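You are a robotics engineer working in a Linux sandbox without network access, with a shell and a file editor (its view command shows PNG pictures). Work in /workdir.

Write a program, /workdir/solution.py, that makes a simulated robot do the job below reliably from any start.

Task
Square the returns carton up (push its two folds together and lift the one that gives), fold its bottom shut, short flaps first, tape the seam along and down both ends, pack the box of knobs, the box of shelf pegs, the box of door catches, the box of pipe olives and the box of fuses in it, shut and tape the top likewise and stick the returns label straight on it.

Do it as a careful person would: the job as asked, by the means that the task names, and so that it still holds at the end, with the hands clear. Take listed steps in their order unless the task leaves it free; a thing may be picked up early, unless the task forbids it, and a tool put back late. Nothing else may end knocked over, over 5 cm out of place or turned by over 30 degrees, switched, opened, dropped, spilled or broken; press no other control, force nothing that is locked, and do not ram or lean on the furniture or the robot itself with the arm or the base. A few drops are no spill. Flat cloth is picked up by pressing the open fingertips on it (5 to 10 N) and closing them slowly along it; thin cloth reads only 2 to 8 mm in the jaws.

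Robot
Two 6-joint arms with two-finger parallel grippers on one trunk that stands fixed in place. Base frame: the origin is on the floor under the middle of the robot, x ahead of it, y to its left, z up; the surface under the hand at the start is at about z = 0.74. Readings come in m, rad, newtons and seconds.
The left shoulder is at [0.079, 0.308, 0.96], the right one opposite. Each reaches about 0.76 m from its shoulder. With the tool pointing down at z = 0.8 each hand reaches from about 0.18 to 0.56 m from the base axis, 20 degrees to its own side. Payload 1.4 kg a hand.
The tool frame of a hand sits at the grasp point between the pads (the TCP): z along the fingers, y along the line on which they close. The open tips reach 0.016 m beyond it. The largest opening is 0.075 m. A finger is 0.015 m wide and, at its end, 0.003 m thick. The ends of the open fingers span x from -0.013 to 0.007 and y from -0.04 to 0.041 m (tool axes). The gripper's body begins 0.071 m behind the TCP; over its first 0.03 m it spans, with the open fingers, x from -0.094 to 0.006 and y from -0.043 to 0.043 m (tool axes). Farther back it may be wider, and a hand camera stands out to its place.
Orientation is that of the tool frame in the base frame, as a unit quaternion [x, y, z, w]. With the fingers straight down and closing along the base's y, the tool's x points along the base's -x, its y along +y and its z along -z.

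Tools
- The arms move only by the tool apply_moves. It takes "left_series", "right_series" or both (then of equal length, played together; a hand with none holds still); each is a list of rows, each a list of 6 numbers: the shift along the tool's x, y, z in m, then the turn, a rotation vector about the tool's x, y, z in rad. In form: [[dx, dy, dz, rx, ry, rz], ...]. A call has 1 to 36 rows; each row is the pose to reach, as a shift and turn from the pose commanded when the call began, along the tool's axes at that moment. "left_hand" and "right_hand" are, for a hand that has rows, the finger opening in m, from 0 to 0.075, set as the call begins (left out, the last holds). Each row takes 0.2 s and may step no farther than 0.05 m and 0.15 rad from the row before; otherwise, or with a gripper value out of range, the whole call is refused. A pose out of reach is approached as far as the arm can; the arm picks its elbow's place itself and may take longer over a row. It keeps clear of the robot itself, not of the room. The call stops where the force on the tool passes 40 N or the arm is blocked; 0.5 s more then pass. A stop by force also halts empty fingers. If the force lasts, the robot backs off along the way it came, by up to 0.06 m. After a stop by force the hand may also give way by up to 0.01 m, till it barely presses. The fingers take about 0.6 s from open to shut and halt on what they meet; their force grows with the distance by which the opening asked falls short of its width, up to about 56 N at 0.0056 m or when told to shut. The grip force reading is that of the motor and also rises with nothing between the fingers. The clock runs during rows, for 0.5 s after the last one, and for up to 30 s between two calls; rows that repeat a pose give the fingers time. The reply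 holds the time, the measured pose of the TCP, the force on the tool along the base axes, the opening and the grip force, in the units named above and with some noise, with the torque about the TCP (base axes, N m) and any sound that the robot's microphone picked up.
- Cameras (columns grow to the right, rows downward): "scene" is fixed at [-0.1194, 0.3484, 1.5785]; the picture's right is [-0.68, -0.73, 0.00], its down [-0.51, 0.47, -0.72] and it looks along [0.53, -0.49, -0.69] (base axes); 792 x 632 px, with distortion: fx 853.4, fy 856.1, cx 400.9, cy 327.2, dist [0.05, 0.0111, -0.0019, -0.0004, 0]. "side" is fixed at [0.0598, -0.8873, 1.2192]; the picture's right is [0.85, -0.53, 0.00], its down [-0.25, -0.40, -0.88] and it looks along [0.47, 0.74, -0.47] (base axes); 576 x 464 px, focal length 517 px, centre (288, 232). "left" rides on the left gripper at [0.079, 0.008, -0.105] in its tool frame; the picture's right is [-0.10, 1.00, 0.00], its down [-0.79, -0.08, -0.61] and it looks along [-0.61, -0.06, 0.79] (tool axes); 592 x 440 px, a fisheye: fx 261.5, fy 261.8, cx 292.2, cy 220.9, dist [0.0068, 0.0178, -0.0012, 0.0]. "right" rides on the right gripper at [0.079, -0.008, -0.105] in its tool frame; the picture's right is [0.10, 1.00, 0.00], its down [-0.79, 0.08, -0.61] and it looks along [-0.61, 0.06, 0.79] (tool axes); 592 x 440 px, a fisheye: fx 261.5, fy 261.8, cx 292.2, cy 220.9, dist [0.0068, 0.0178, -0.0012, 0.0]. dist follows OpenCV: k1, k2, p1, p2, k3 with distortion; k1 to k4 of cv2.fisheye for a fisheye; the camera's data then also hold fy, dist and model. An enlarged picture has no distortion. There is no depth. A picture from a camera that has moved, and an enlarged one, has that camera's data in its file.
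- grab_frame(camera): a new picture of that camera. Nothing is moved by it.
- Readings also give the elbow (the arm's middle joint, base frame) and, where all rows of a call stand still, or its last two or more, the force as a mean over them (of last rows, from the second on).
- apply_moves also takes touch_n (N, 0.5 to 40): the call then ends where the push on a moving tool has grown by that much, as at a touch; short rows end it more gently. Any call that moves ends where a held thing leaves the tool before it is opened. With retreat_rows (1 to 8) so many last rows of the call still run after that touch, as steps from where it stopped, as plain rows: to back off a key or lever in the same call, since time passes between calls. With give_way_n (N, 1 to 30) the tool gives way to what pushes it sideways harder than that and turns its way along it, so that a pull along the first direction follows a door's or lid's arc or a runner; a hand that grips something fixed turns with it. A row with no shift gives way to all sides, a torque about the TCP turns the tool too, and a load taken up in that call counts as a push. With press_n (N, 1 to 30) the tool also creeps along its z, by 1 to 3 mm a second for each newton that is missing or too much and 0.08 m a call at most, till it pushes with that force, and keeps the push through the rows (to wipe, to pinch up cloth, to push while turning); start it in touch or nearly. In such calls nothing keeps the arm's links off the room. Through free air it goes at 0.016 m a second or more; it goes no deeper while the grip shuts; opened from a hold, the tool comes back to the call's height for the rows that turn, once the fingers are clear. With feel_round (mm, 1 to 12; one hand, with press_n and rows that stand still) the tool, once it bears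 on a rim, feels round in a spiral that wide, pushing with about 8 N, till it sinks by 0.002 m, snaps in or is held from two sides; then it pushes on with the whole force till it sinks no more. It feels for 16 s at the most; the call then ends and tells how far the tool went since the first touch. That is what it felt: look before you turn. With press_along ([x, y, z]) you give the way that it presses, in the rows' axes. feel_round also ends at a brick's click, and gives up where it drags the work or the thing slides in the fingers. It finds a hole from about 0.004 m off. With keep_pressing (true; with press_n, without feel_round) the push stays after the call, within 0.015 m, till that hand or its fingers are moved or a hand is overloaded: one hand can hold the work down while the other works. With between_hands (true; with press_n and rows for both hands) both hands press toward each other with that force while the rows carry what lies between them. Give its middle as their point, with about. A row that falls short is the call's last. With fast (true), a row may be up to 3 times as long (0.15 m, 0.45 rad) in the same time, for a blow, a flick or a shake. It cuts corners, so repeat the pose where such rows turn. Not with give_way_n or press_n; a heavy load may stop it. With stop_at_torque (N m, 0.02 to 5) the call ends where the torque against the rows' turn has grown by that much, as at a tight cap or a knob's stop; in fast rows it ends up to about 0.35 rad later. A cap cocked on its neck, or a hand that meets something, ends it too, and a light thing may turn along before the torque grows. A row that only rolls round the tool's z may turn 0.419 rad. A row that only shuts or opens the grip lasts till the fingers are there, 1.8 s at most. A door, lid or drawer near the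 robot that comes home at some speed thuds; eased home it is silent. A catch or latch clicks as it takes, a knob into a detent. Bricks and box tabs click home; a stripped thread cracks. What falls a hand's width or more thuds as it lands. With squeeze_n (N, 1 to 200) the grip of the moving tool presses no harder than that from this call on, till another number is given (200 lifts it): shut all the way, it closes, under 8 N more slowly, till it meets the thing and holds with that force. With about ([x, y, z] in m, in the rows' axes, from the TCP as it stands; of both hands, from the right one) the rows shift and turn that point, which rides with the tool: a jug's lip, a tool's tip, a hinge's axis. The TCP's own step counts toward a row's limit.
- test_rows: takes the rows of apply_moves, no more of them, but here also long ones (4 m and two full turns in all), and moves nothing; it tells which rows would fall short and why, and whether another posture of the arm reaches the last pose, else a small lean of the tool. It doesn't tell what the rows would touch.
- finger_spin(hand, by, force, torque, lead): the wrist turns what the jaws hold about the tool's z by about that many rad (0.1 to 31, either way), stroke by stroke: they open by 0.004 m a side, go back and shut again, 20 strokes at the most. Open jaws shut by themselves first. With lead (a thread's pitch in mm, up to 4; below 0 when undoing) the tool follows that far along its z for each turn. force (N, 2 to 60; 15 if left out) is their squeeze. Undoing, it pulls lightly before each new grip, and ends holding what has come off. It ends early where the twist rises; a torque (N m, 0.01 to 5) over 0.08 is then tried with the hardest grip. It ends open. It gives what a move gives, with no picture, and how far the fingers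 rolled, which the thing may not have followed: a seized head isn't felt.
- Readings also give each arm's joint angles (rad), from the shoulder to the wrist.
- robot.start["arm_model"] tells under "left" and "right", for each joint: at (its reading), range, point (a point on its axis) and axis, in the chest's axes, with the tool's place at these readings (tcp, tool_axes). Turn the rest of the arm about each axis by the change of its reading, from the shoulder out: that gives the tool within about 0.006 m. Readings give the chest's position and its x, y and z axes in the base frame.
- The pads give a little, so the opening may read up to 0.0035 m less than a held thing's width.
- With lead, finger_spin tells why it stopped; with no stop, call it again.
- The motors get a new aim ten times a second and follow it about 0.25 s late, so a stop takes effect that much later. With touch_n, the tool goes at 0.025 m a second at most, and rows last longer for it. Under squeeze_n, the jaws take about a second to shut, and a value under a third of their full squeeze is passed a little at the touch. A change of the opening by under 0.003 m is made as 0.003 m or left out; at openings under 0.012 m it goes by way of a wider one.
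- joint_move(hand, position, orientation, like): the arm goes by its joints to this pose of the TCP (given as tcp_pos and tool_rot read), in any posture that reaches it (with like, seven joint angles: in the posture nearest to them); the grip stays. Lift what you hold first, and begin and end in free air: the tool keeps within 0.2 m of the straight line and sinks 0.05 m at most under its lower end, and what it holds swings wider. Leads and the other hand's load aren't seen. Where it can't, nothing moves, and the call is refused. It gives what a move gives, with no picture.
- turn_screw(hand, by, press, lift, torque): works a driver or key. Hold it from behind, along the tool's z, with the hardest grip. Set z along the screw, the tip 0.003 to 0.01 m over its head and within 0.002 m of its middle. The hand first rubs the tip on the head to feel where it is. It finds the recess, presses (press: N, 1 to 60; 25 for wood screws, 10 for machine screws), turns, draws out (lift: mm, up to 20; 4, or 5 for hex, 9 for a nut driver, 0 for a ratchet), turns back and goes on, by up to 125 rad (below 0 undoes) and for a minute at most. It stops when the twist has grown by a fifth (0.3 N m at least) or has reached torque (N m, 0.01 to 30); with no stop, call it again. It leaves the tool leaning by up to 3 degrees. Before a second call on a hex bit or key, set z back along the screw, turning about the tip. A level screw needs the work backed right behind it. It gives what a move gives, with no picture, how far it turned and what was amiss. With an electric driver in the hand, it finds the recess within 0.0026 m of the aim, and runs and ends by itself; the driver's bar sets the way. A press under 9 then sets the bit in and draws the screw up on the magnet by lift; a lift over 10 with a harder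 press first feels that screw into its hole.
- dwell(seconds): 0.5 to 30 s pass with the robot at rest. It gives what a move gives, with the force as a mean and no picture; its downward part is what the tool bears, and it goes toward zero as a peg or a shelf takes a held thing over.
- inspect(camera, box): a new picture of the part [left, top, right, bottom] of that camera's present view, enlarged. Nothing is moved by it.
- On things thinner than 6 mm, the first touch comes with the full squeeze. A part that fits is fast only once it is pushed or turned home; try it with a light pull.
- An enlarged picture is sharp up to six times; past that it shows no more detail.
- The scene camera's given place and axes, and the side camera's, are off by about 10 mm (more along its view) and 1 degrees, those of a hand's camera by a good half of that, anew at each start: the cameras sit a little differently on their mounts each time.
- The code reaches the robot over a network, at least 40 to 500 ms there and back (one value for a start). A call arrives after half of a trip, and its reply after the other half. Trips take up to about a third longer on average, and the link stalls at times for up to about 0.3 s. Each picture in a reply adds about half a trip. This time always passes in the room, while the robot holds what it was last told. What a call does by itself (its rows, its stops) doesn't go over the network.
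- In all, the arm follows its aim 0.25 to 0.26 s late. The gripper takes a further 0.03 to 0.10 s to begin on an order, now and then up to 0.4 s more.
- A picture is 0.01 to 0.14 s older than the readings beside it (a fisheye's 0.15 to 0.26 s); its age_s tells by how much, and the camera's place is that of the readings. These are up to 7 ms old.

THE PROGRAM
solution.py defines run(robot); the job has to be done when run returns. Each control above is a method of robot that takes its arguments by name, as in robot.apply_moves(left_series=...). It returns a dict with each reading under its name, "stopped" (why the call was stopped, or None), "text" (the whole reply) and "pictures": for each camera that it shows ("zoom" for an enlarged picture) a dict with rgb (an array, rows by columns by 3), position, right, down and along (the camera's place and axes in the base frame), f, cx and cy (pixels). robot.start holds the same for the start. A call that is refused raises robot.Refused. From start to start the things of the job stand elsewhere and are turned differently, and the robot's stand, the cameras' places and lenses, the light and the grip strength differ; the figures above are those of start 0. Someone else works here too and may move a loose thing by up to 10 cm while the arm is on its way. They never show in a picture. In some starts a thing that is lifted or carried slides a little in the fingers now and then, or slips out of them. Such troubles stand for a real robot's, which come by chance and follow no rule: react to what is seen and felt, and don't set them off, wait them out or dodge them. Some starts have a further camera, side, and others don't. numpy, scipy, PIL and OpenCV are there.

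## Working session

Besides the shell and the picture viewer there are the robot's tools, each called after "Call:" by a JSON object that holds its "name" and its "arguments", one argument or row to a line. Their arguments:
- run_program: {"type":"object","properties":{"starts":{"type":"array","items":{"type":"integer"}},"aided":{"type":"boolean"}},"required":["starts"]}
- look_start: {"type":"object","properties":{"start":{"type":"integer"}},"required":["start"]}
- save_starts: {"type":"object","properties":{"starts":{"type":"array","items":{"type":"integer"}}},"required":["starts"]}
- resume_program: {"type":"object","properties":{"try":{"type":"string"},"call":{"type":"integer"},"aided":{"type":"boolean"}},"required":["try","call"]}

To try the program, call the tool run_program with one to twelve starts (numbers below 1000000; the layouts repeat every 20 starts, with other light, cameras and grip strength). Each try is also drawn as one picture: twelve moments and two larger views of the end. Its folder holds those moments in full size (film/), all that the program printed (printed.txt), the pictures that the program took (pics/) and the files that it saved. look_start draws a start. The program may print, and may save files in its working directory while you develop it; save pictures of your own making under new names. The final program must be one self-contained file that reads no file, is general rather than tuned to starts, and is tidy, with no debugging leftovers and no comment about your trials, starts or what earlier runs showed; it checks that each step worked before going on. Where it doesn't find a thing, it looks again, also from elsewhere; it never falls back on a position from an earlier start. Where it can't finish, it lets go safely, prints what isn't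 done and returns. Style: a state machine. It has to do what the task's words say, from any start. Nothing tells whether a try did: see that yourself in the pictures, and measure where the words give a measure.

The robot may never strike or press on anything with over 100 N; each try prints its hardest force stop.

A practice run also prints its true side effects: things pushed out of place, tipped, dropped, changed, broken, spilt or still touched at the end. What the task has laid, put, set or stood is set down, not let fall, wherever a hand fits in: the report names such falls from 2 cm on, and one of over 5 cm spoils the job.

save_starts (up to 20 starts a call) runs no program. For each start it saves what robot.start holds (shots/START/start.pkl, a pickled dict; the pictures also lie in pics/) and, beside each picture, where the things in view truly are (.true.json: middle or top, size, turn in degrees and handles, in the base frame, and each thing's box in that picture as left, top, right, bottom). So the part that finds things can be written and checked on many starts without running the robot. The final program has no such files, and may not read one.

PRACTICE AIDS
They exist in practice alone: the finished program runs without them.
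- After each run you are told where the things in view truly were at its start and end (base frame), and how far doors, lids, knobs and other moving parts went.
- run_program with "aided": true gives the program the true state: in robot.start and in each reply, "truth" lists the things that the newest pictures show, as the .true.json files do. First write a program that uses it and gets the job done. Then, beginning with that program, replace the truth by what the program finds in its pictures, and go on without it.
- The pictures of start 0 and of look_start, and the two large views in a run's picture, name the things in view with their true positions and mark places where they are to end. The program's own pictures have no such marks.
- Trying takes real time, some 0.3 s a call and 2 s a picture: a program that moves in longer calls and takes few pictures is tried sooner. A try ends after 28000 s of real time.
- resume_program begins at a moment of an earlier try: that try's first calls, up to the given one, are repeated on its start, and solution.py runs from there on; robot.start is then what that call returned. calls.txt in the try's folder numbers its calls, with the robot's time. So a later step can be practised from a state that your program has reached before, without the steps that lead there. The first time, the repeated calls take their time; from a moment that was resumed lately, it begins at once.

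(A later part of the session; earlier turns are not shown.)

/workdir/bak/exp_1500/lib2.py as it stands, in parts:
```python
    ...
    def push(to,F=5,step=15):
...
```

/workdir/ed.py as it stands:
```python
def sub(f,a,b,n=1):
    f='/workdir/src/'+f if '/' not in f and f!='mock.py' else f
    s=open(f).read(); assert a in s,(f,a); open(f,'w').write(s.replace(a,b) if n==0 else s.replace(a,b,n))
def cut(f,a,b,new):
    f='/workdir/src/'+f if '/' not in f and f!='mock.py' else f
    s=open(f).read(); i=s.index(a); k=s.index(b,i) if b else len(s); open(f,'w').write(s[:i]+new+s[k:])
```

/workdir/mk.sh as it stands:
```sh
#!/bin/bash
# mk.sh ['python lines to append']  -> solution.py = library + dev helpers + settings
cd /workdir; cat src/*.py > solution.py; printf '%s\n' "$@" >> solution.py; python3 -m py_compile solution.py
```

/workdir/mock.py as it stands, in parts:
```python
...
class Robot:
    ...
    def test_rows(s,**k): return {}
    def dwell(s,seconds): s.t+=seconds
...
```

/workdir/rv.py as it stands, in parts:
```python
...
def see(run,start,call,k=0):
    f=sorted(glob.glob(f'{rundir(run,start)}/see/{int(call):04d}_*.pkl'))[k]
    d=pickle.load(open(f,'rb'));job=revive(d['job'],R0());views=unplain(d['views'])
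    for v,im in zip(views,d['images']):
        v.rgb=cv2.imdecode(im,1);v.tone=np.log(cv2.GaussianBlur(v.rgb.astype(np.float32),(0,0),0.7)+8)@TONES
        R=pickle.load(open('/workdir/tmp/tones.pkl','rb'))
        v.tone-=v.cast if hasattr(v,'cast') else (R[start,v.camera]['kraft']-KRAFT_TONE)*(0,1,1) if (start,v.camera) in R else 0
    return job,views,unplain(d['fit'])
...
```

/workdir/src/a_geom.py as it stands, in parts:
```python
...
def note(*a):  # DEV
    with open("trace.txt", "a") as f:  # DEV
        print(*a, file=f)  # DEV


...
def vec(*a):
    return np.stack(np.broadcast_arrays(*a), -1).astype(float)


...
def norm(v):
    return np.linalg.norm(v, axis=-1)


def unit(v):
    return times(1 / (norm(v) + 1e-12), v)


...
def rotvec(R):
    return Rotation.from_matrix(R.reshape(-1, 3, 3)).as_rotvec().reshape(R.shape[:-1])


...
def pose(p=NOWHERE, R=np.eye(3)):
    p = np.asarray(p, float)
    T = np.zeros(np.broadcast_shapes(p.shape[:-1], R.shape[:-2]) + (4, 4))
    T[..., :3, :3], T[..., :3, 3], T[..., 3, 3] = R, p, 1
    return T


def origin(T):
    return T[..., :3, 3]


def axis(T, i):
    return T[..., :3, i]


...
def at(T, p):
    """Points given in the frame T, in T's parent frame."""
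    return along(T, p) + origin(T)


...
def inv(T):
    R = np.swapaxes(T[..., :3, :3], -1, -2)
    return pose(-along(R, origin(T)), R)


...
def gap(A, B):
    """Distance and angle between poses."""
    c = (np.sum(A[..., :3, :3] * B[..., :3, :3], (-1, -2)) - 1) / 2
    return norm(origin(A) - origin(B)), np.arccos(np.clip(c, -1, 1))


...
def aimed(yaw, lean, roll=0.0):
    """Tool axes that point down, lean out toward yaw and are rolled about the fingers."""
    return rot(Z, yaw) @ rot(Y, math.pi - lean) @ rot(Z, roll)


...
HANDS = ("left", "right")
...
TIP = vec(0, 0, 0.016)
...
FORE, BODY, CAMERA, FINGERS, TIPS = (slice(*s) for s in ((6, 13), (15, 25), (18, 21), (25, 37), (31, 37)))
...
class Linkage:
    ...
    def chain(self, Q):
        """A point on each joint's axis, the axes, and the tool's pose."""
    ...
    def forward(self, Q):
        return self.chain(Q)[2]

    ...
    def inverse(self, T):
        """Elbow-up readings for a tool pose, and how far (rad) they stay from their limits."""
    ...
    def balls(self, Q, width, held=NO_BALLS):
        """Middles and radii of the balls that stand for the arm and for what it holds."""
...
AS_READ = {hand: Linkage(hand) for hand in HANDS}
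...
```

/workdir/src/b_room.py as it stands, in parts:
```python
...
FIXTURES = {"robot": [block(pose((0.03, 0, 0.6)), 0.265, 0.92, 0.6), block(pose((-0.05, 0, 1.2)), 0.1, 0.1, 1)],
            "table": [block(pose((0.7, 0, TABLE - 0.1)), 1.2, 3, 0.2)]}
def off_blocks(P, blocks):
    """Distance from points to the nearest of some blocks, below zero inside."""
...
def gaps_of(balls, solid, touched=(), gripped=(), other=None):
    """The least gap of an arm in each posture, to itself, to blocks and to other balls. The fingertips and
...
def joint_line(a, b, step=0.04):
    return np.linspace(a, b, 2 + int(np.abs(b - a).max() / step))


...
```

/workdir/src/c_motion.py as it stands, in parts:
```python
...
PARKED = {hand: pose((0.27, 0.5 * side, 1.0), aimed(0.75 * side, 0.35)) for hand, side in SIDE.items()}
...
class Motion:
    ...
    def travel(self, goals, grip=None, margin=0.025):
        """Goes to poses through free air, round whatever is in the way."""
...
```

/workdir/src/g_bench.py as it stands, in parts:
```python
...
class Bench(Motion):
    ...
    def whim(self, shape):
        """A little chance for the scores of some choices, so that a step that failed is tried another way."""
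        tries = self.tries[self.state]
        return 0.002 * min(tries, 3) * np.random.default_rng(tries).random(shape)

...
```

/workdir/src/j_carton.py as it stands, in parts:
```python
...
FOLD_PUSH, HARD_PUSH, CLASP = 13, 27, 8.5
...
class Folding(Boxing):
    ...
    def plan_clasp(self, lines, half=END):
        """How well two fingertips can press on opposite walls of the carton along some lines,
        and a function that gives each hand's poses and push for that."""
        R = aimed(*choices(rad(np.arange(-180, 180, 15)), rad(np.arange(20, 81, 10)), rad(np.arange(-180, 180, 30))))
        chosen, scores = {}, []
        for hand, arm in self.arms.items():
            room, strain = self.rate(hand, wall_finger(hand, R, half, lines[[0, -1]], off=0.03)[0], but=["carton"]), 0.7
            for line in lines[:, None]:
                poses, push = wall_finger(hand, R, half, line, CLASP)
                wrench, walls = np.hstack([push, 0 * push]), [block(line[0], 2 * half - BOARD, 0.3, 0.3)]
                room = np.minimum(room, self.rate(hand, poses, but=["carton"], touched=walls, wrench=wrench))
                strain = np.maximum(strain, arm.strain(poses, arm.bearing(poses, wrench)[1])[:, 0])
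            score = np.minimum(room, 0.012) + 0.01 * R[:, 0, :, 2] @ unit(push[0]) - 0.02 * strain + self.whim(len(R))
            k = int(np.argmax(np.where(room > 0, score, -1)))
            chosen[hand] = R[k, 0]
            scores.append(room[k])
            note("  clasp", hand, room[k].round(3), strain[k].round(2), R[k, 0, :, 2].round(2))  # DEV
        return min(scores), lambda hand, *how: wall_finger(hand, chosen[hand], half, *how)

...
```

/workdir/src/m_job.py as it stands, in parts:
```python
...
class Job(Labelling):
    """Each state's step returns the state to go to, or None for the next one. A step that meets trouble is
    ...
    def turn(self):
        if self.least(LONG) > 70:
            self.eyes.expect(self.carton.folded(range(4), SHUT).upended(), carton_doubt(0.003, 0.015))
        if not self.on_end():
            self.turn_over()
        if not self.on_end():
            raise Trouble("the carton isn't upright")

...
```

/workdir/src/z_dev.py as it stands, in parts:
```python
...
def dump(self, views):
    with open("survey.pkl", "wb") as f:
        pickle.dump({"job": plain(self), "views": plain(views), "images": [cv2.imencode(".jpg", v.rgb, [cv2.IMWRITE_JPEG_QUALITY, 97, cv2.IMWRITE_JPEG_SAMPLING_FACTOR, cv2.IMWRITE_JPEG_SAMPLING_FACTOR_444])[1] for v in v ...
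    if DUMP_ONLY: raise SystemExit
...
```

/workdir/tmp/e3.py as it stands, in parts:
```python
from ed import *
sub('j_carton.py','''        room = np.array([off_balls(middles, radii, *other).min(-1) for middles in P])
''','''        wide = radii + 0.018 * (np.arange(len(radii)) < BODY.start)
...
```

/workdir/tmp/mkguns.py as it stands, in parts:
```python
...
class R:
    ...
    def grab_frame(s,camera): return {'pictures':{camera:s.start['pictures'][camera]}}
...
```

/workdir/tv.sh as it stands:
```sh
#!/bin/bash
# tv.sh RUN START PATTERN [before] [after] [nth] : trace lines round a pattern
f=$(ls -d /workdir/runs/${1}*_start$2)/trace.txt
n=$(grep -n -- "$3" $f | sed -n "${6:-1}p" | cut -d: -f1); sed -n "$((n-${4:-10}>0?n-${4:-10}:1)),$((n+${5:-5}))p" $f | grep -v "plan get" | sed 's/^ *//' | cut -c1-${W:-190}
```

Call:
{"name": "resume_program", "arguments": {
  "try": "068_start226",
  "call": 410,
  "aided": true
}}

```text
start 226: the program ran to its end; ended at 533 s after 32 calls; force stops 0; side effects: rt carton left top is still touched; rt carton right top is still touched; picture: runs/070_start226/film.png
truly, at the start (base frame, m): returns carton middle [0.461, -0.215, 0.742], turned -65.0 degrees; box of knobs middle [0.468, 0.015, 0.758], turned 83.0 degrees; returns carton inside top [0.421, -0.234, 0.828], turned -65.0 degrees; box of shelf pegs middle [0.454, 0.145, 0.755], turned 133.0 degrees; box of door catches middle [0.374, 0.012, 0.757], turned -123.0 degrees; box of pipe olives middle [0.744, -0.113, 0.756], turned 114.0 degrees; box of fuses middle [0.617, -0.077, 0.754], turned -147.0 degrees; returns label middle [0.597, 0.097, 0.815], turned -79.0 degrees; returns carton left bottom flap middle [0.365, -0.221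, 0.749], turned to 0.0 degrees (shut 90.0, open 0.0); returns carton front bottom flap middle [0.376, -0.255, 0.742], turned to 0.0 degrees (shut 90.0, open 0.0); returns carton left wall middle [0.446, -0.183, 0.749], turned to 2.0 degrees (shut 90.0, open 0.0); returns carton back bottom flap middle [0.449, -0.408, 0.752], turned to 0.0 degrees (shut 90.0, open 0.0); returns carton right bottom flap middle [0.468, -0.438, 0.745], turned to -0.0 degrees (shut 90.0, open 0.0); returns carton left top flap middle [0.527, -0.144, 0.749], turned to 0.0 degrees (shut 90.0, open 0.0); returns carton back wall middle [0.534, -0.368, 0.752], turned to 178.0 degrees (shut 90.0, open 0.0); returns carton front top flap middle [0.546, -0.174, 0.742], turned to 0.0 degrees (shut 90.0, open 0.0)
truly, at the end (base frame, m): returns carton middle [0.499, -0.034, 0.811], turned -44.0 degrees; box of knobs middle [0.355, -0.477, 0.758], turned -90.0 degrees; returns carton inside top [0.438, -0.092, 0.763], turned -44.0 degrees; box of shelf pegs middle [0.454, 0.145, 0.755], turned 133.0 degrees; box of door catches middle [0.376, 0.084, 0.757], turned -120.0 degrees; box of pipe olives middle [0.383, -0.605, 0.756], turned 30.0 degrees; box of fuses middle [0.36, 0.204, 0.754], turned -90.0 degrees; returns label middle [0.597, 0.097, 0.815], turned -79.0 degrees; returns carton right top flap middle [0.527, -0.186, 0.885], turned to 7.5 degrees (shut 90.0, open 0.0); returns carton left top flap middle [0.364, -0.03, 0.905], turned to 16.7 degrees (shut 90.0, open 0.0); returns carton right wall middle [0.527, -0.181, 0.796], turned to 89.2 degrees (shut 90.0, open 0.0); returns carton left wall middle [0.352, -0.013, 0.818], turned to 89.2 degrees (shut 90.0, open 0.0); returns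 carton front top flap middle [0.502, -0.044, 0.904], turned to 1.3 degrees (shut 90.0, open 0.0); returns carton back top flap middle [0.384, -0.17, 0.896], turned to -0.5 degrees (shut 90.0, open 0.0); returns carton right bottom flap middle [0.495, -0.147, 0.756], turned to 93.4 degrees (shut 90.0, open 0.0); returns carton left bottom flap middle [0.382, -0.038, 0.768], turned to 90.4 degrees (shut 90.0, open 0.0)
truly, parts that move: returns carton left bottom flap turns from 90 (shut) to 0 (open) degrees: 0 at the start, 0 to 91.4 on the way, 90.4 at the end; returns carton front bottom flap turns from 90 (shut) to 0 (open) degrees: 0 at the start, 0 to 90.3 on the way, 90.3 at the end; returns carton left wall turns from 90 (shut) to 0 (open) degrees: 2 at the start, 2 to 89.2 on the way, 89.2 at the end; returns carton back bottom flap turns from 90 (shut) to 0 (open) degrees: 0 at the start, 0 to 90.4 on the way, 90.4 at the end; returns carton right bottom flap turns from 90 (shut) to 0 (open) degrees: -0 at the start, -0 to 98 on the way, 93.4 at the end; returns carton left top flap turns from 90 (shut) to 0 (open) degrees: 0 at the start, 0 to 21.8 on the way, 16.7 at the end; returns carton back wall turns from 90 (shut) to 0 (open) degrees: 178 at the start, 90.8 to 178 on the way, 90.8 at the end; returns carton front top flap turns from 90 (shut) to 0 (open) degrees: 0 at the start, 0 to 1.7 on the way, 1.3 at the end
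```

```bash
cd /workdir; tail -34 runs/070_start226/trace.txt | sed 's/np.float64//g' | cut -c1-250
```

```text
  clasp left 0.013 0.7 [ 0.66 -0.66 -0.34]
  clasp right 0.01 0.7 [ 0.24  0.91 -0.34]
  plan turn the carton over: 0.0096 (1 of 1)
    [412] t=512.1 l p=[310,-20,842] e=[0,2,-2] a=0 F=[1,0,0] w=0 r p=[527,-269,845] e=[0,-1,1] a=1 F=[-1,2,1] w=0
  see watch [415] sc+le+ri share 0.96 m 0.96 n 366 0.91/0.99/0.96 p [ 0.443 -0.126  0.877] wall [ 0.507 -0.067  0.877] yaw -46.7 up -1.00 corner 91 flaps [0, 3, 0, 1] TRUE [0.381, -0.184, 0.876] yaw -47.0 tilt 90 rw=89 lw=89 rbf=98 lbf=91 fbf=90
    [416] t=513.8 l p=[323,-35,843] e=[-1,0,0] a=0 F=[-1,0,2] w=0 r p=[510,-254,836] e=[-2,-1,-7] a=1 F=[2,-2,-1] w=0
    [417] t=514.8 r p=[512,-252,844] e=[0,1,2] a=0 F=[-1,0,-1] w=0
    [418] t=515.8 l p=[329,-40,841] e=[-2,2,-2] a=1 F=[0,2,2] w=0 r p=[507,-247,844] e=[1,-1,2] a=1 F=[1,-3,-1] w=0
    [419] t=517.6 l p=[329,-38,837] e=[-1,4,-5] a=1 F=[-6,7,0] w=0 r p=[505,-246,846] e=[0,0,4] a=0 F=[7,-6,0] w=0
  clasp misses [[1.5, 1.5, -5.7], [0.1, 0.1, 4.0]]
    [420] t=519.0 l p=[323,-35,839] e=[-1,1,-3] a=1 F=[2,-1,1] w=0 r p=[512,-250,849] e=[1,1,7] a=1 F=[-2,2,1] w=0
    [421] t=519.8 l p=[324,-37,843] e=[-2,1,0] a=0 F=[0,1,-2] w=0 r p=[510,-250,847] e=[1,0,4] a=1 F=[1,-1,-1] w=0
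    [422] t=520.6 l p=[328,-41,845] e=[-2,1,2] a=0 F=[-2,2,1] w=0 r p=[507,-247,842] e=[1,-1,-1] a=1 F=[2,-2,0] w=0
    [423] t=522.5 l p=[329,-39,843] e=[-1,3,1] a=1 F=[-7,10,-1] w=0 r p=[506,-246,844] e=[1,0,1] a=1 F=[9,-6,-1] w=0
  clasp misses [[1.1, 1.0, 0.6], [0.4, 0.3, 1.3]]
   T {'': ([0.378, -0.185, 0.877], -46.0, 90), ' left wall': ([0.356, -0.038, 0.876], None, None), ' right wall': ([0.526, -0.213, 0.878], None, None)} [[0.3398, -0.0496, 0.8378], [0.5102, -0.2317, 0.8383]]
    [425] t=523.6 l p=[330,-41,855] e=[-4,-2,3] a=1 F=[-8,7,-2] w=0 r p=[508,-246,847] e=[-1,-4,-4] a=1 F=[7,-7,-2] w=0
   T {'': ([0.38, -0.187, 0.885], -45.0, 93), ' left wall': ([0.356, -0.04, 0.881], None, None), ' right wall': ([0.529, -0.212, 0.881], None, None)} [[0.3402, -0.0515, 0.8495], [0.5117, -0.2317, 0.8419]]
    [427] t=524.8 l p=[332,-37,864] e=[-5,-2,4] a=1 F=[-8,7,-1] w=0 r p=[512,-242,858] e=[-1,-3,-2] a=1 F=[7,-7,-3] w=0
   T {'': ([0.387, -0.18, 0.902], -45.0, 99), ' left wall': ([0.362, -0.034, 0.889], None, None), ' right wall': ([0.535, -0.206, 0.889], None, None)} [[0.3429, -0.048, 0.8585], [0.5156, -0.2277, 0.8528]]
    [429] t=526.0 l p=[337,-35,875] e=[-4,-3,5] a=1 F=[-7,7,-1] w=0 r p=[517,-239,867] e=[1,-3,-2] a=1 F=[5,-4,0] w=0
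   T {'': ([0.396, -0.174, 0.919], -44.0, 106), ' left wall': ([0.369, -0.029, 0.895], None, None), ' right wall': ([0.543, -0.2, 0.895], None, None)} [[0.3472, -0.046, 0.8695], [0.5211, -0.2244, 0.862]]
    [431] t=527.2 l p=[341,-31,883] e=[-5,-3,6] a=1 F=[-7,7,-2] w=0 r p=[523,-233,877] e=[2,-2,0] a=1 F=[8,-7,-2] w=0
   T {'': ([0.406, -0.165, 0.933], -44.0, 112), ' left wall': ([0.374, -0.023, 0.9], None, None), ' right wall': ([0.55, -0.192, 0.9], None, None)} [[0.3515, -0.0417, 0.8773], [0.5273, -0.2182, 0.8714]]
    [433] t=528.4 l p=[346,-27,892] e=[-5,-4,8] a=2 F=[-6,6,-2] w=0 r p=[528,-229,886] e=[2,-2,2] a=1 F=[5,-5,0] w=0
   T {'': ([0.418, -0.153, 0.949], -44.0, 122), ' left wall': ([0.382, -0.016, 0.903], None, None), ' right wall': ([0.558, -0.185, 0.903], None, None)} [[0.3564, -0.0376, 0.8864], [0.5319, -0.2143, 0.8805]]
    [435] t=529.6 l p=[350,-22,897] e=[-6,-4,6] a=1 F=[-6,6,-2] w=0 r p=[532,-225,893] e=[1,-3,2] a=1 F=[7,-8,-3] w=0
   T {'': ([0.495, -0.072, 0.87], -43.0, 102), ' right wall': ([0.526, -0.219, 0.853], None, None), ' left wall': ([0.349, -0.051, 0.85], None, None)} [[0.3601, -0.0327, 0.8918], [0.5359, -0.2101, 0.8873]]
    [437] t=530.7 l p=[362,-25,924] e=[3,-10,25] a=5 F=[-4,3,-2] w=0 r p=[528,-204,899] e=[-6,15,0] a=3 F=[4,-2,0] w=0
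   T {'': ([0.538, -0.03, 0.914], -53.0, 146), ' right wall': ([0.573, -0.157, 0.842], None, None), ' left wall': ([0.427, 0.038, 0.842], None, None)} [[0.3729, -0.0357, 0.9201], [0.5312, -0.1888, 0.8934]]
    [439] t=531.9 l p=[369,-25,939] e=[6,-13,32] a=6 F=[-3,2,-3] w=0 r p=[529,-200,906] e=[-9,15,-1] a=3 F=[2,-1,0] w=0
   T {'': ([0.541, -0.015, 0.904], -47.0, 137), ' right wall': ([0.58, -0.145, 0.839], None, None), ' left wall': ([0.415, 0.034, 0.842], None, None)} [[0.3798, -0.0359, 0.9355], [0.5325, -0.1854, 0.9013]]
    [441] t=533.0 l p=[373,-21,951] e=[7,-13,35] a=7 F=[-3,2,-2] w=0 r p=[531,-196,912] e=[-11,16,-4] a=4 F=[2,-3,-2] w=0
   T {'': ([0.487, -0.043, 0.806], -43.0, 86), ' right wall': ([0.518, -0.19, 0.799], None, None), ' left wall': ([0.341, -0.025, 0.825], None, None)} [[0.3843, -0.0324, 0.9476], [0.5337, -0.181, 0.9065]]
```

```bash
cd /workdir && cat > tmp/e.py <<'EOF'
from ed import *
sub('j_carton.py',"""            score = np.minimum(room, 0.012) + 0.01 * R[:, 0, :, 2] @ unit(push[0]) - 0.02 * strain + self.whim(len(R))
""","""            x, y, z = np.abs(axis(lines[0], 0) @ R[:, 0]).T
            score = np.minimum(room, 0.012) + 0.01 * z + 0.03 * np.minimum(np.minimum(x, y), 0.3) - 0.02 * strain + self.whim(len(R))
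""")
sub('j_carton.py',"""        \"\"\"How well two fingertips can press on opposite walls of the carton along some lines,
        and a function that gives each hand's poses and push for that.\"\"\"""","""        \"\"\"How well two fingertips can press on opposite walls of the carton along some lines, and a function that
        gives each hand's poses and push for that. A tip is to touch with one corner only: an edge creeps as the wall turns.\"\"\"""")
sub('j_carton.py',"strain[k].round(2), R[k, 0, :, 2].round(2))","strain[k].round(2), R[k, 0, :, 2].round(2), x[k].round(2), y[k].round(2))")
EOF
./py tmp/e.py; cat > tmp/x_turn.py <<'EOF'
RESUME="068"
def EXPERIMENT(job):
    carry=job.carry
    def look():
        r=job.robot.grab_frame(camera="scene");T={t["name"]:t for t in r["truth"]}
        T.update({t["name"]:t for t in job.robot.grab_frame(camera="left")["truth"]});T.update({t["name"]:t for t in job.robot.grab_frame(camera="right")["truth"]})
        o=[]
        for h in HANDS:
            try:
                w,f=(vec(*T[f"returns carton {h} {n}"]["centre"]) for n in("wall","top flap"));z=unit(f-w);p=at(job.arms[h].now,TIP)-w
                o+=[h,"z",round(p@z,4),"r",round(norm(p),4),"up",z[2].round(2),T[f"returns carton {h} top flap"]["now"]]
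            except KeyError: o+=[h,"?"]
        note("   T",*o)
    def slow(fingers,lines,force=CLASP,off=0.0,speed=0.05,hold=0):
        if hold==4: look()
        carry(fingers,lines,force,off,speed,hold)
        if hold==4: job.robot.dwell(seconds=2);look();raise SystemExit
    Job.carry=lambda s,*a,**k:slow(*a,**k);job.turn()
EOF
./mk.sh "$(cat tmp/x_turn.py)"; grep -n "def carton_doubt" -A14 src/*.py
```

```text
src/f_eyes.py:28:def carton_doubt(shift, turn, shear=0.02, flaps=None, **more):
src/f_eyes.py-29-    """How far off the carton may be; flaps tells it for some of those at its upper end."""
src/f_eyes.py-30-    return np.concatenate([doubt(shift, turn, **more), [shear], [(flaps or {}).get(side, 0.03) for side in range(4)], [0.02] * 4])
src/f_eyes.py-31-
src/f_eyes.py-32-
src/f_eyes.py-33-def ground(x_range, y_range, z, step):
src/f_eyes.py-34-    """A level grid of points."""
src/f_eyes.py-35-    xs, ys = (np.arange(low, high + 1e-6, step) for low, high in (x_range, y_range))
src/f_eyes.py-36-    return vec(xs[:, None], ys, z)
src/f_eyes.py-37-
src/f_eyes.py-38-
src/f_eyes.py-39-def mosaic(views, P, colour, blocks=(), steep=0):
src/f_eyes.py-40-    """How much of a colour the views see at each of some points. With steep, views from above count for more."""
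src/f_eyes.py-41-    total, count = np.zeros((2, *P.shape[:-1]))
src/f_eyes.py-42-    for view in views:
```

Call:
{"name": "resume_program", "arguments": {
  "try": "068_start226",
  "call": 410,
  "aided": true
}}

```text
start 226: the program ran to its end; ended at 531 s after 21 calls; force stops 0; side effects: rt carton right is still touched; rt carton left is still touched; picture: runs/071_start226/film.png
truly, at the start (base frame, m): returns carton middle [0.461, -0.215, 0.742], turned -65.0 degrees; box of knobs middle [0.468, 0.015, 0.758], turned 83.0 degrees; returns carton inside top [0.421, -0.234, 0.828], turned -65.0 degrees; box of shelf pegs middle [0.454, 0.145, 0.755], turned 133.0 degrees; box of door catches middle [0.374, 0.012, 0.757], turned -123.0 degrees; box of pipe olives middle [0.744, -0.113, 0.756], turned 114.0 degrees; box of fuses middle [0.617, -0.077, 0.754], turned -147.0 degrees; returns label middle [0.597, 0.097, 0.815], turned -79.0 degrees; returns carton left bottom flap middle [0.365, -0.221, 0.749], turned to 0.0 degrees (shut 90.0, open 0.0); returns carton front bottom flap middle [0.376, -0.255, 0.742], turned to 0.0 degrees (shut 90.0, open 0.0); returns carton left wall middle [0.446, -0.183, 0.749], turned to 2.0 degrees (shut 90.0, open 0.0); returns carton back bottom flap middle [0.449, -0.408, 0.752], turned to 0.0 degrees (shut 90.0, open 0.0); returns carton right bottom flap middle [0.468, -0.438, 0.745], turned to -0.0 degrees (shut 90.0, open 0.0); returns carton left top flap middle [0.527, -0.144, 0.749], turned to 0.0 degrees (shut 90.0, open 0.0); returns carton back wall middle [0.534, -0.368, 0.752], turned to 178.0 degrees (shut 90.0, open 0.0); returns carton front top flap middle [0.546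, -0.174, 0.742], turned to 0.0 degrees (shut 90.0, open 0.0)
truly, at the end (base frame, m): returns carton middle [0.507, -0.061, 0.935], turned -43.0 degrees; box of knobs middle [0.355, -0.477, 0.758], turned -90.0 degrees; box of shelf pegs middle [0.454, 0.145, 0.755], turned 133.0 degrees; box of door catches middle [0.376, 0.084, 0.757], turned -120.0 degrees; box of pipe olives middle [0.383, -0.605, 0.756], turned 30.0 degrees; box of fuses middle [0.36, 0.204, 0.754], turned -90.0 degrees; returns label middle [0.597, 0.097, 0.815], turned -79.0 degrees; returns carton right top flap middle [0.512, -0.235, 0.935], turned to 1.5 degrees (shut 90.0, open 0.0); returns carton right wall middle [0.555, -0.188, 0.872], turned to 89.2 degrees (shut 90.0, open 0.0); returns carton left wall middle [0.376, -0.023, 0.876], turned to 89.2 degrees (shut 90.0, open 0.0); returns carton left top flap middle [0.334, -0.071, 0.939], turned to -0.0 degrees (shut 90.0, open 0.0); returns carton right bottom flap middle [0.544, -0.136, 0.842], turned to 94.6 degrees (shut 90.0, open 0.0); returns carton left bottom flap middle [0.43, -0.027, 0.843], turned to 90.5 degrees (shut 90.0, open 0.0); returns carton front top flap middle [0.462, -0.111, 1.001], turned to 1.4 degrees (shut 90.0, open 0.0); returns carton front bottom flap middle [0.51, -0.056, 0.869], turned to 90.3 degrees (shut 90.0, open 0.0); returns carton back top flap middle [0.38, -0.2, 0.877], turned to -0.5 degrees (shut 90.0, open 0.0)
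truly, parts that move: returns carton left bottom flap turns from 90 (shut) to 0 (open) degrees: 0 at the start, 0 to 91.4 on the way, 90.5 at the end; returns carton front bottom flap turns from 90 (shut) to 0 (open) degrees: 0 at the start, 0 to 90.3 on the way, 90.3 at the end; returns carton left wall turns from 90 (shut) to 0 (open) degrees: 2 at the start, 2 to 89.2 on the way, 89.2 at the end; returns carton back bottom flap turns from 90 (shut) to 0 (open) degrees: 0 at the start, 0 to 90.4 on the way, 90.4 at the end; returns carton right bottom flap turns from 90 (shut) to 0 (open) degrees: -0 at the start, -0 to 98 on the way, 94.6 at the end; returns carton left top flap turns from 90 (shut) to 0 (open) degrees: 0 at the start, 0 to 0 on the way, -0 at the end; returns carton back wall turns from 90 (shut) to 0 (open) degrees: 178 at the start, 90.8 to 178 on the way, 90.8 at the end; returns carton front top flap turns from 90 (shut) to 0 (open) degrees: 0 at the start, 0 to 1.7 on the way, 1.4 at the end
```

```bash
cd /workdir; grep -E "clasp|  T " -B1 runs/071_start226/trace.txt | sed 's/np.float64//g' | cut -c1-200
```

```text
resumed /workdir/runs/068_start226/cp_0410_TURN.pkl
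  clasp left 0.017 0.7 [ 0.43 -0.75 -0.5 ] 0.31 0.44
  clasp right 0.01 0.7 [ 0.24  0.91 -0.34] 0.18 0.85
--
    [419] t=518.4 l p=[333,-36,840] e=[-2,4,-5] a=1 F=[-7,7,0] w=0 r p=[506,-246,846] e=[0,-1,4] a=0 F=[6,-6,0] w=0
  clasp misses [[1.3, 1.2, -5.3], [-0.1, -0.1, 3.7]]
--
    [423] t=523.7 l p=[333,-37,844] e=[-1,4,-1] a=1 F=[-7,9,0] w=0 r p=[506,-246,842] e=[0,0,0] a=0 F=[8,-8,-1] w=0
  clasp misses [[1.1, 1.1, -1.1], [0.0, 0.0, -0.4]]
   T left z 0.0403 r 0.0431 up -1.0 -0.0 right z 0.0416 r 0.0478 up -1.0 0.0
    [427] t=528.1 l p=[364,-11,925] e=[-6,-5,7] a=2 F=[-6,6,-1] w=0 r p=[545,-213,913] e=[3,-2,-3] a=0 F=[7,-7,-3] w=0
   T left z 0.0316 r 0.0414 up 0.7 -0.0 right z 0.0346 r 0.0387 up 0.71 1.5
```

```bash
cd /workdir && sed -n 18,27p src/f_eyes.py; grep -n "def expect" -A26 src/f_eyes.py; grep -n "^def search" -A26 src/*.py; grep -n "def on_end" -A4 src/*.py;  grep -n "def grounded" -A5 src/*.py; W=200 ./tv.sh 068 233 "TROUBLE" 9 1; W=200 ./tv.sh 068 233 "TROUBLE" 5 0 2
```

```text
    H = columns(*(origin(Linkage(hand, 1e-5 * e).forward(Q) - AS_READ[hand].forward(Q)) / 1e-5 for e in np.eye(19)))
    cov = np.diag(ARM_DOUBT ** 2)
    return cov - cov @ H.T @ np.linalg.solve(H @ cov @ H.T + 0.005 ** 2 * np.eye(3), H @ cov)


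def doubt(shift, turn, height=0.001, tilt=0.004):
    """How far off a pose may be."""
    return vec(shift, shift, height, tilt, tilt, turn)


108:    def expect(self, carton, sigma):
109-        """Says where the carton should be now, and how far off that may be."""
110-        self.carton = carton
111-        self.cov[CARTON], self.cov[:, CARTON] = 0, 0
112-        self.cov[CARTON, CARTON] = np.diag(sigma ** 2)
113-        self.motion.room["carton"] = carton.blocks()
114-
115-    def loosen(self, sigma):
116-        self.cov[CARTON, CARTON] += np.diag(sigma ** 2)
117-
118-    def fit(self, views, others=(), **options):
119-        """The carton fitted to some views, without yet being believed."""
120-        M = np.zeros((6 * len(views) + 15, len(self.cov)))
121-        M[-15:, CARTON] = np.eye(15)
122-        play = np.zeros(len(M))
123-        for i, view in enumerate(map(self.aligned, views)):
124-            errors = self.errors[SPAN[view.camera]]
125-            moved = np.array([self.camera(view, errors + 1e-5 * e) for e in np.eye(len(errors))])
126-            M[6 * i:6 * i + 6, SPAN[view.camera]] = nudge_between(view.T, moved).T / 1e-5
127-            play[6 * i:6 * i + 6] = HAND_PLAY * (1 if view.camera in HANDS else 0.15)
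128-        cov = M @ self.cov @ M.T + np.diag(play ** 2 + 1e-11)
129-        fit = Fit(views, self.carton, cov, others, **options)
130-        fit.M, fit.cov = M, cov
131-        return fit
132-
133-    def believe(self, fit):
134-        spread = self.cov @ fit.M.T
src/e_sight.py:242:def search(views, thing, reach, turns, count=5):
src/e_sight.py-243-    """The likeliest few places for a thing within some reach of where it is, turned about the vertical."""
src/e_sight.py-244-    line = np.arange(-reach, reach + 1e-6, 0.01)
src/e_sight.py-245-    shifts = np.hstack([*choices(line, line), np.zeros((len(line) ** 2, 1))])
src/e_sight.py-246-    score = np.zeros((len(turns), len(shifts)))
src/e_sight.py-247-    for view in views:
src/e_sight.py-248-        ridges = view.ridges(int(np.clip(0.008 * view.f[0] / norm(origin(view.T) - origin(thing.T)), 3, 12)))
src/e_sight.py-249-        screen, view.screen = view.screen, NO_BALLS
src/e_sight.py-250-        for k, turn in enumerate(turns):
src/e_sight.py-251-            outline = Outline(view, thing.placed(nudged(thing.T, vec(0, 0, 0, 0, 0, turn))), spacing=24)
src/e_sight.py-252-            uv = view.project(outline.P + shifts[:, None])
src/e_sight.py-253-            way = np.round(yaw_of(outline.normal) * 8 / math.pi).astype(int) % 8
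src/e_sight.py-254-            u, v = np.moveaxis(np.clip(uv, 0, view.size - 1).astype(int), -1, 0)
src/e_sight.py-255-            score[k] += (ridges[way, v, u] * view.inside(uv)).sum(1)
src/e_sight.py-256-        view.screen = screen
src/e_sight.py-257-    cube = score.reshape(len(turns), len(line), len(line))
src/e_sight.py-258-    peaks = np.flatnonzero(cube == ndimage.maximum_filter(cube, 3))
src/e_sight.py-259-    best = zip(*np.unravel_index(peaks[np.argsort(-score.flat[peaks])[:count]], score.shape))
src/e_sight.py-260-    return [thing.placed(nudged(thing.T, np.append(shifts[i], (0, 0, turns[k])))) for k, i in best]
src/j_carton.py:264:    def on_end(self):
src/j_carton.py-265-        return axis(self.carton.T, 2)[2] > 0.9
src/j_carton.py-266-
src/j_carton.py-267-    def pinch(self, hand):
src/j_carton.py-268-        self.grip({hand: 0}, squeeze_n=40)
src/d_things.py:190:    def grounded(self):
src/d_things.py-191-        """The carton raised or lowered till it rests on the table."""
src/d_things.py-192-        return self.placed(raised(self.T, TABLE - corners(self.blocks())[:, 2].min()))
src/d_things.py-193-
src/d_things.py-194-
src/d_things.py-195-def flat_carton(x, y, yaw):
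see packed door catches [486] ri share 0.70 m 0.84 n 23 0.70 p [ 0.427 -0.177  0.764] yaw -54.9 TRUE [0.431, -0.174, 0.764] -55.0 0
=== PACK call 486 t=750.7 real 1873
packing pipe olives 0.117 (30, np.float64(0.006210862655983576))
[488] t=754.0 l p=[504,173,910] e=[-2,-1,-2] a=0 F=[2,0,0] w=66
[490] t=759.3 r p=[317,5,966] e=[0,0,0] a=0 F=[-2,-2,0] w=68
[492] t=762.6 r p=[273,122,845] e=[0,1,5] a=1 F=[0,-1,1] w=68
see confirm pipe olives [494] sc+ri share 0.95 m 1.01 n 60 0.91/1.00 p [0.271 0.124 0.755] yaw 120.6 TRUE [0.275, 0.122, 0.756] -59.0 0
[495] t=764.9 r p=[273,121,813] e=[1,-2,3] a=1 F=[1,3,0] w=68
[496] t=766.0 r p=[273,121,812] e=[1,-3,2] a=0 F=[0,0,0] w=68 | right hand out of reach, approached as far as the arm can: row 1 (row 1: the arm would meet the robot's body; short by 0.004 m and 0.017
!!! TROUBLE PACK right hand out of reach, approached as far as the arm can
[499] t=769.1 l p=[503,173,911] e=[0,0,0] a=0 F=[-1,-1,1] w=66 r p=[273,120,812] e=[0,-1,0] a=0 F=[0,1,0] w=68
[507] t=781.7 l p=[504,173,916] e=[1,2,3] a=1 F=[-2,-2,1] w=66
[509] t=785.5 r p=[272,128,843] e=[0,5,3] a=1 q=0.84/0.84 F=[-2,-2,0] w=68
see confirm pipe olives [511] sc+ri share 0.95 m 1.02 n 62 0.92/1.00 p [0.272 0.124 0.755] yaw 120.5 TRUE [0.275, 0.122, 0.756] -59.0 0
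[512] t=787.7 r p=[270,126,813] e=[-1,2,3] a=0 F=[1,2,0] w=68
[513] t=788.7 r p=[270,125,813] e=[-1,1,3] a=0 F=[0,0,0] w=68 | right hand out of reach, approached as far as the arm can: row 1 (row 1: the arm would meet the robot's body; short by 0.006 m and 0.017
!!! TROUBLE PACK right hand out of reach, approached as far as the arm can
```

```bash
cd /workdir && sed -n 160,290p src/c_motion.py; grep -n "FIXTURES = " -B3 -A8 src/b_room.py; grep -n "def gaps_of" -A26 src/b_room.py; grep -h -o "would meet[^;]*;" runs/06*/trace.txt | sort | uniq -c
```

```text
    def send(self, postures, grip=None, tested=False, **options):
        """Plays rows of postures, with more of them between those that lie too far apart."""
        postures = {hand: np.vstack([self.arms[hand].sent, Q]) for hand, Q in postures.items()}
        while True:
            poses = {hand: AS_READ[hand].forward(Q) for hand, Q in postures.items()}
            steps = [np.maximum(*np.divide(gap(T[:-1], T[1:]), [[ROW_SHIFT], [ROW_TURN]])) for T in poses.values()]
            long = np.flatnonzero(np.max(steps, 0) > 1)
            if not len(long):
                break
            postures = {hand: np.insert(Q, long + 1, (Q[long] + Q[long + 1]) / 2, 0) for hand, Q in postures.items()}
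        call = {hand + "_hand": float(np.clip(width, 0, OPEN)) for hand, width in (grip or {}).items()}
        first = 0
        while first < len(steps[0]):
            rows = {hand: inv(T[first]) @ T[first + 1:first + 1 + ROWS] for hand, T in poses.items()}
            wide = np.max([gap(S, pose())[1] for S in rows.values()], 0) > 2.6
            n = int(np.argmax(wide)) if wide.any() else len(wide)
            series = {hand + "_series": np.hstack([origin(S), rotvec(S[:, :3, :3])])[:n].round(6).tolist() for hand, S in rows.items()}
            if tested and any("fall short" in key for key in self.robot.test_rows(**series)):
                note("!!! crowded", self.robot.test_rows(**series)["text"][:200])  # DEV
                for arm in map(self.arms.get, postures):
                    arm.meant = arm.joints
                raise Crowded("the arms are in each other's way")
            reply = self.read(self.robot.apply_moves(**series, **call, **options))
            first, call = first + n, {}
            for hand, Q in postures.items():
                self.arms[hand].sent = Q[first]
            self.trace(postures, first == len(steps[0]))  # DEV
            self.check(reply, postures)

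    def check(self, reply, hands):
        """Raises Trouble if a call was cut short, with the commanded poses known again."""
        short = [key for key in reply if key.startswith(("left hand", "right hand"))]
        if not reply["stopped"] and not short:
            return
        for hand in sorted(HANDS, key=lambda hand: hand in hands):
            self.anchor(self.arms[hand])
        why = reply["stopped"] or short[0]
        raise (Slipped if "left the tool" in why else Blocked if "blocked" in why else Trouble)(why.split(";")[0])

    def anchor(self, arm):
        """Commands an arm to stay where it is."""
        arm.rest()
        turn = Rotation.from_matrix(arm.reported[:3, :3]).as_quat()
        try:
            self.read(self.robot.joint_move(hand=arm.hand, position=origin(arm.reported).tolist(),
                                            orientation=turn.tolist(), like=arm.angles))
        except self.robot.Refused:
            arm.rest()

    def grip(self, widths, hold=2, **options):
        self.move({}, grip=widths, hold=hold, **options)

    def off_course(self, hand):
        arm = self.arms[hand]
        return origin(arm.now) - origin(arm.goal)

    def settle(self, *hands, within=0.002):
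        """Takes up what the joints' friction has left of the way to the poses that are meant.
        A hand that is farther off has met something, and is left as it is."""
        for most in (0.014, 0.022, 0.022):
            postures = {}
            for arm in map(self.arms.get, hands):
                distance, angle = gap(arm.now, arm.goal)
                if within < max(distance, 0.1 * angle) < most:
                    left = np.clip(arm.linkage.step(arm.meant, nudge_between(arm.now, arm.goal)), -0.06, 0.06)
                    trend = np.where(np.abs(left) > 0.002, np.sign(left), arm.trend)
                    arm.trim = arm.trim + np.where(trend * arm.trend > 0, left, 0)
                    arm.trend = trend
                    postures[arm.hand] = arm.commands(arm.goal[None], arm.wrench[None]).repeat(2, 0)
            if not postures:
                return
            self.send(postures)
            hands, within = list(postures), 1.4 * within

    def way(self, hand, T, width, other, margin, wary=0.0):
        """Postures along a free way to a pose, with the other arm in the posture given, if any; or None.
        A wary way keeps so much farther from that arm."""
        arm, solid = self.arms[hand], self.blocks()
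        partner = (vec(0, 0, -9)[None], vec(0.0)) if other is None else self.arms[OTHER[hand]].balls(other)
        goal = np.clip(arm.linkage.inverse(T)[0], JOINT_LOW, JOINT_HIGH)
        if gaps_of(arm.balls(goal, width), [], other=partner) < 0.002:
            return None

        def gaps(Q):
            """Besides the gaps: the wrist stays ahead of the shoulder, and the elbow bent."""
            out = dot(arm.linkage.chain(Q)[0][..., 4, :] - SHOULDER[hand], heading(Q[..., 0]))
            balls = arm.balls(Q, width)
            bent = np.minimum(out - 0.03, 0.1 * (Q[..., 2] - STRETCHED))
            return np.stack([np.minimum(gaps_of(balls, solid), bent), off_balls(*balls, *partner) - wary], -1)

        return route(arm.meant, goal, gaps, margin)

    def ways(self, goals, widths, margin, wary=0.0):
        """A free way for each hand, if they go one after the other; or None."""
        orders = [list(goals), list(goals)[::-1]][:len(goals)]
        for order, margin in [(order, m) for m in (margin, margin / 2, margin / 5) for order in orders]:
            ways, other = {}, self.arms[OTHER[order[0]]].joints
            for hand in order:
                ways[hand] = self.way(hand, goals[hand], widths[hand], other, margin, wary)
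                if ways[hand] is None:
                    break
                other = ways[hand][-1]
            else:
                return ways
        for hand in goals: note("  no way", hand, origin(self.arms[hand].now).round(2), origin(goals[hand]).round(2), "other", origin(self.arms[OTHER[hand]].now).round(2), [(n, round(float(gaps_of(self.arms[hand].balls(Q, widths[hand]), b)), 3)) for Q in (self.arms[hand].meant, self.arms[hand].linkage.inverse(goals[hand])[0]) for n, b in self.room.items() if gaps_of(self.arms[hand].balls(Q, widths[hand]), b) < 0.01], [round(float(gaps_of(self.arms[hand].balls(Q, widths[hand]), [], other=self.arms[OTHER[hand]].balls())), 3) for Q in (self.arms[hand].meant, self.arms[hand].linkage.inverse(goals[hand])[0])])  # DEV
        return None

    def travel(self, goals, grip=None, margin=0.025):
        """Goes to poses through free air, round whatever is in the way."""
        grip = grip or {}
        widths = {hand: max(self.arms[hand].width, grip.get(hand, 0)) for hand in goals}
        for wary in (0, 0.015, 0.03, 0.05):
            ways = self.ways(goals, widths, margin, wary)
            if ways is None and len(goals) == 2 and goals is not PARKED:
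                self.travel(PARKED)
                ways = self.ways(goals, widths, margin, wary)
            if ways is None:
                break
            with contextlib.suppress(Crowded):
                return self.follow(ways, widths, grip, margin + 2 * wary)
        raise Trouble("an arm finds no free way")

    def follow(self, ways, widths, grip, margin):
        """Takes the arms along free ways: both at once where they keep a margin between them, else in turn."""
        turns = [{hand: Q} for hand, Q in ways.items()]
        if len(ways) == 2:
            count = max(map(len, ways.values()))
            both = {hand: ndimage.zoom(Q, (count / len(Q), 1), order=1, mode="nearest") for hand, Q in ways.items()}
            left, right = (self.arms[hand].balls(both[hand], widths[hand]) for hand in HANDS)
            if off_balls(*left, *right).min() > margin:
                turns = [both]
21-    return np.concatenate([at(T, np.hstack(choices(*[np.linspace(-1, 1, 5)] * 2, [0])) * half) for T, half in blocks])
22-
23-
24:FIXTURES = {"robot": [block(pose((0.03, 0, 0.6)), 0.265, 0.92, 0.6), block(pose((-0.05, 0, 1.2)), 0.1, 0.1, 1)],
25-            "table": [block(pose((0.7, 0, TABLE - 0.1)), 1.2, 3, 0.2)]}
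26-
27-
28-def off_blocks(P, blocks):
29-    """Distance from points to the nearest of some blocks, below zero inside."""
30-    flat = P.reshape(-1, 3).T
31-    least = np.full(flat.shape[1], 1.0)
32-    for T, half in blocks:
47:def gaps_of(balls, solid, touched=(), gripped=(), other=None):
48-    """The least gap of an arm in each posture, to itself, to blocks and to other balls. The fingertips and
49-    what they hold may meet the blocks that are touched, the whole fingers those that are gripped."""
50-    P, radii = balls
51-    first = FORE.start - 3
52-    least = off_balls(P[..., BODY.start:, :], radii[BODY.start:], P[..., :4, :], radii[:4])
53-    for blocks, last in ((solid, None), (touched, TIPS.start), (gripped, FINGERS.start)):
54-        if len(blocks):
55-            least = np.minimum(least, (off_blocks(P[..., first:last, :], blocks) - radii[first:last]).min(-1))
56-    if len(radii) > FINGERS.stop:
57-        held, arm = slice(FINGERS.stop, None), slice(FORE.stop)
58-        least = np.minimum(least, off_balls(P[..., held, :], radii[held], P[..., arm, :], radii[arm]))
59-    if other is not None:
60-        least = np.minimum(least, off_balls(P, radii, *other))
61-    return least
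62-
63-
64-def joint_line(a, b, step=0.04):
65-    return np.linspace(a, b, 2 + int(np.abs(b - a).max() / step))
66-
67-
68-def joint_distance(a, b):
69-    return norm((a - b) * (1, 1, 0.8, 0.5, 0.4, 0.25))
70-
71-
72-def route(start, goal, gaps, margin):
73-    """Postures along a way through joint space on which all kinds of gaps keep the margin,
     22 would meet the other arm;
      5 would meet the robot's body;
```

```bash
cd /workdir && grep -l "robot's body" runs/0*/trace.txt; grep -h "robot's body" runs/0*/trace.txt | sed 's/ e=.*|/ /' | cut -c1-150 | sort -u | head -12; grep -n "def balls" -A16 src/a_geom.py; grep -n "FORE\b" src/a_geom.py | head -3; cat > tmp/t1.py <<'EOF'
from rv import *
job,v,f=see('068',233,494)
a=job.arms['right'];Q=a.joints
P,r=a.balls(Q);print(Q.round(2),FORE,BODY)
print(np.column_stack([P,r,off_blocks(P,FIXTURES['robot'])-r]).round(3)[:BODY.start+2])
print(a.linkage.chain(Q)[0].round(3))
EOF
./py tmp/t1.py
```

```text
runs/041_start5/trace.txt
runs/059_start9/trace.txt
runs/068_start233/trace.txt
    [186] t=367.6 l p=[ 0.28  -0.09   0.862]  left hand out of reach, approached as far as the arm can: row 12 (row 12: the arm would meet the robot's
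    [189] t=375.5 l p=[ 0.278 -0.091  0.861]  left hand out of reach, approached as far as the arm can: row 1 (row 1: the arm would meet the robot's b
    [190] t=376.4 l p=[ 0.278 -0.091  0.86 ]  left hand out of reach, approached as far as the arm can: row 1 (row 1: the arm would meet the robot's b
    [199] t=248.2 l p=[320,47,825]  left hand out of reach, approached as far as the arm can: row 1 (row 1: the arm would meet the robot's body; short
    [496] t=766.0 r p=[273,121,812]  right hand out of reach, approached as far as the arm can: row 1 (row 1: the arm would meet the robot's body; sho
    [513] t=788.7 r p=[270,125,813]  right hand out of reach, approached as far as the arm can: row 1 (row 1: the arm would meet the robot's body; sho
    [531] t=812.9 r p=[270,123,818]  right hand out of reach, approached as far as the arm can: row 2 (row 2: the arm would meet the robot's body; sho
    [558] t=859.7 r p=[271,121,820]  right hand out of reach, approached as far as the arm can: row 2 (row 2: the arm would meet the robot's body; sho
    [576] t=885.4 r p=[270,124,814]  right hand out of reach, approached as far as the arm can: row 1 (row 1: the arm would meet the robot's body; sho
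295:    def balls(self, Q, width, held=NO_BALLS):
296-        """Middles and radii of the balls that stand for the arm and for what it holds."""
297-        points, turns, T = self.chain(Q)
298-        shoulder, elbow, wrist, centre = np.moveaxis(points[..., 1:5, :], -2, 0)
299-        across, under = turns[..., 1, :], turns[..., 4, :]
300-        line = unit(wrist - elbow)
301-        forearm = pose(elbow, columns(line, across, np.cross(line, across)) @ rot(Y, FOREARM_BEND))
302-        fingers = FINGER_BALLS + (0, width / 2, 0, 0)
303-        fingers[1::2, 1] *= -1
304-        tool = np.vstack([HAND_BALLS, fingers, held])
305-        middles = [np.stack([shoulder + (elbow - shoulder) * s for s in np.linspace(0, 1, 6)], -2),
306-                   all_at(forearm, FOREARM_BALLS[:, :3]),
307-                   np.stack([centre - 0.062 * under, 0.35 * wrist + 0.65 * centre - 0.015 * under], -2), all_at(T, tool[:, :3])]
308-        return np.concatenate(middles, -2), np.concatenate([[0.042] * 5, [0.047], FOREARM_BALLS[:, 3], [0.038, 0.04], tool[:, 3]])
309-
310-
311-AS_READ = {hand: Linkage(hand) for hand in HANDS}
209:FORE, BODY, CAMERA, FINGERS, TIPS = (slice(*s) for s in ((6, 13), (15, 25), (18, 21), (25, 37), (31, 37)))
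[ 1.22  0.98  0.89  1.13 -0.   -0.93] slice(6, 13, None) slice(15, 25, None)
[[ 0.09  -0.286  0.955  0.042  0.013]
 [ 0.104 -0.245  0.985  0.042  0.043]
 [ 0.119 -0.204  1.015  0.042  0.073]
 [ 0.134 -0.163  1.044  0.042  0.102]
 [ 0.149 -0.122  1.074  0.042  0.123]
 [ 0.163 -0.08   1.103  0.047  0.119]
 [ 0.21  -0.053  1.144  0.05   0.16 ]
 [ 0.144 -0.03   1.143  0.05   0.094]
 [ 0.197  0.014  1.134  0.036  0.161]
 [ 0.208  0.044  1.124  0.036  0.172]
 [ 0.22   0.076  1.113  0.036  0.185]
 [ 0.231  0.107  1.103  0.036  0.178]
 [ 0.249  0.156  1.086  0.048  0.157]
 [ 0.271  0.215  1.013  0.038  0.119]
 [ 0.255  0.171  1.038  0.04   0.126]
 [ 0.25   0.157  1.012  0.036  0.106]
 [ 0.25   0.158  0.974  0.034  0.081]]
[[ 0.083 -0.305  0.955]
 [ 0.09  -0.286  0.955]
 [ 0.163 -0.08   1.103]
 [ 0.249  0.156  1.086]
 [ 0.25   0.157  1.012]
 [ 0.25   0.157  1.012]]
```

```bash
cd /workdir && cat > tmp/x_body.py <<'EOF'
def EXPERIMENT(job):
    rng=np.random.default_rng(0);out=[]
    job.travel({"left":PARKED["left"]@pose(),"right":pose((0.35,-0.15,0.95),aimed(0.5,0.1))})
    arm=job.arms["right"];S=AS_READ["right"].forward(arm.sent)
    while len(out)<500:
        T=pose((rng.uniform(0.2,0.42),rng.uniform(-0.15,0.2),rng.uniform(0.75,0.95)),aimed(rng.uniform(-3.1,3.1),rng.uniform(0,0.7),rng.uniform(-3.1,3.1)))
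        Q,sp=AS_READ["right"].inverse(T)
        if sp<0.05: continue
        b=AS_READ["right"].balls(Q,0.075)
        if gaps_of(b,FIXTURES["robot"])<0.0 or gaps_of(b,[],other=job.arms["left"].balls())<0.05: continue
        if Q[0]<0.8 and gaps_of(b,FIXTURES["robot"])>0.03: continue
        L=joint_line(arm.sent,Q,0.25);D=inv(S)@AS_READ["right"].forward(L[1:])
        if gap(D,pose())[1].max()>3: continue
        try: r=job.robot.test_rows(right_series=np.hstack([origin(D),rotvec(D[:,:3,:3])]).round(6).tolist())
        except job.robot.Refused as e: continue
        out.append((Q,len(D),r["text"]))
    pickle.dump(out,open("body.pkl","wb"))
EOF
./mk.sh "$(cat tmp/x_body.py)"
```

```text
(no output)
```

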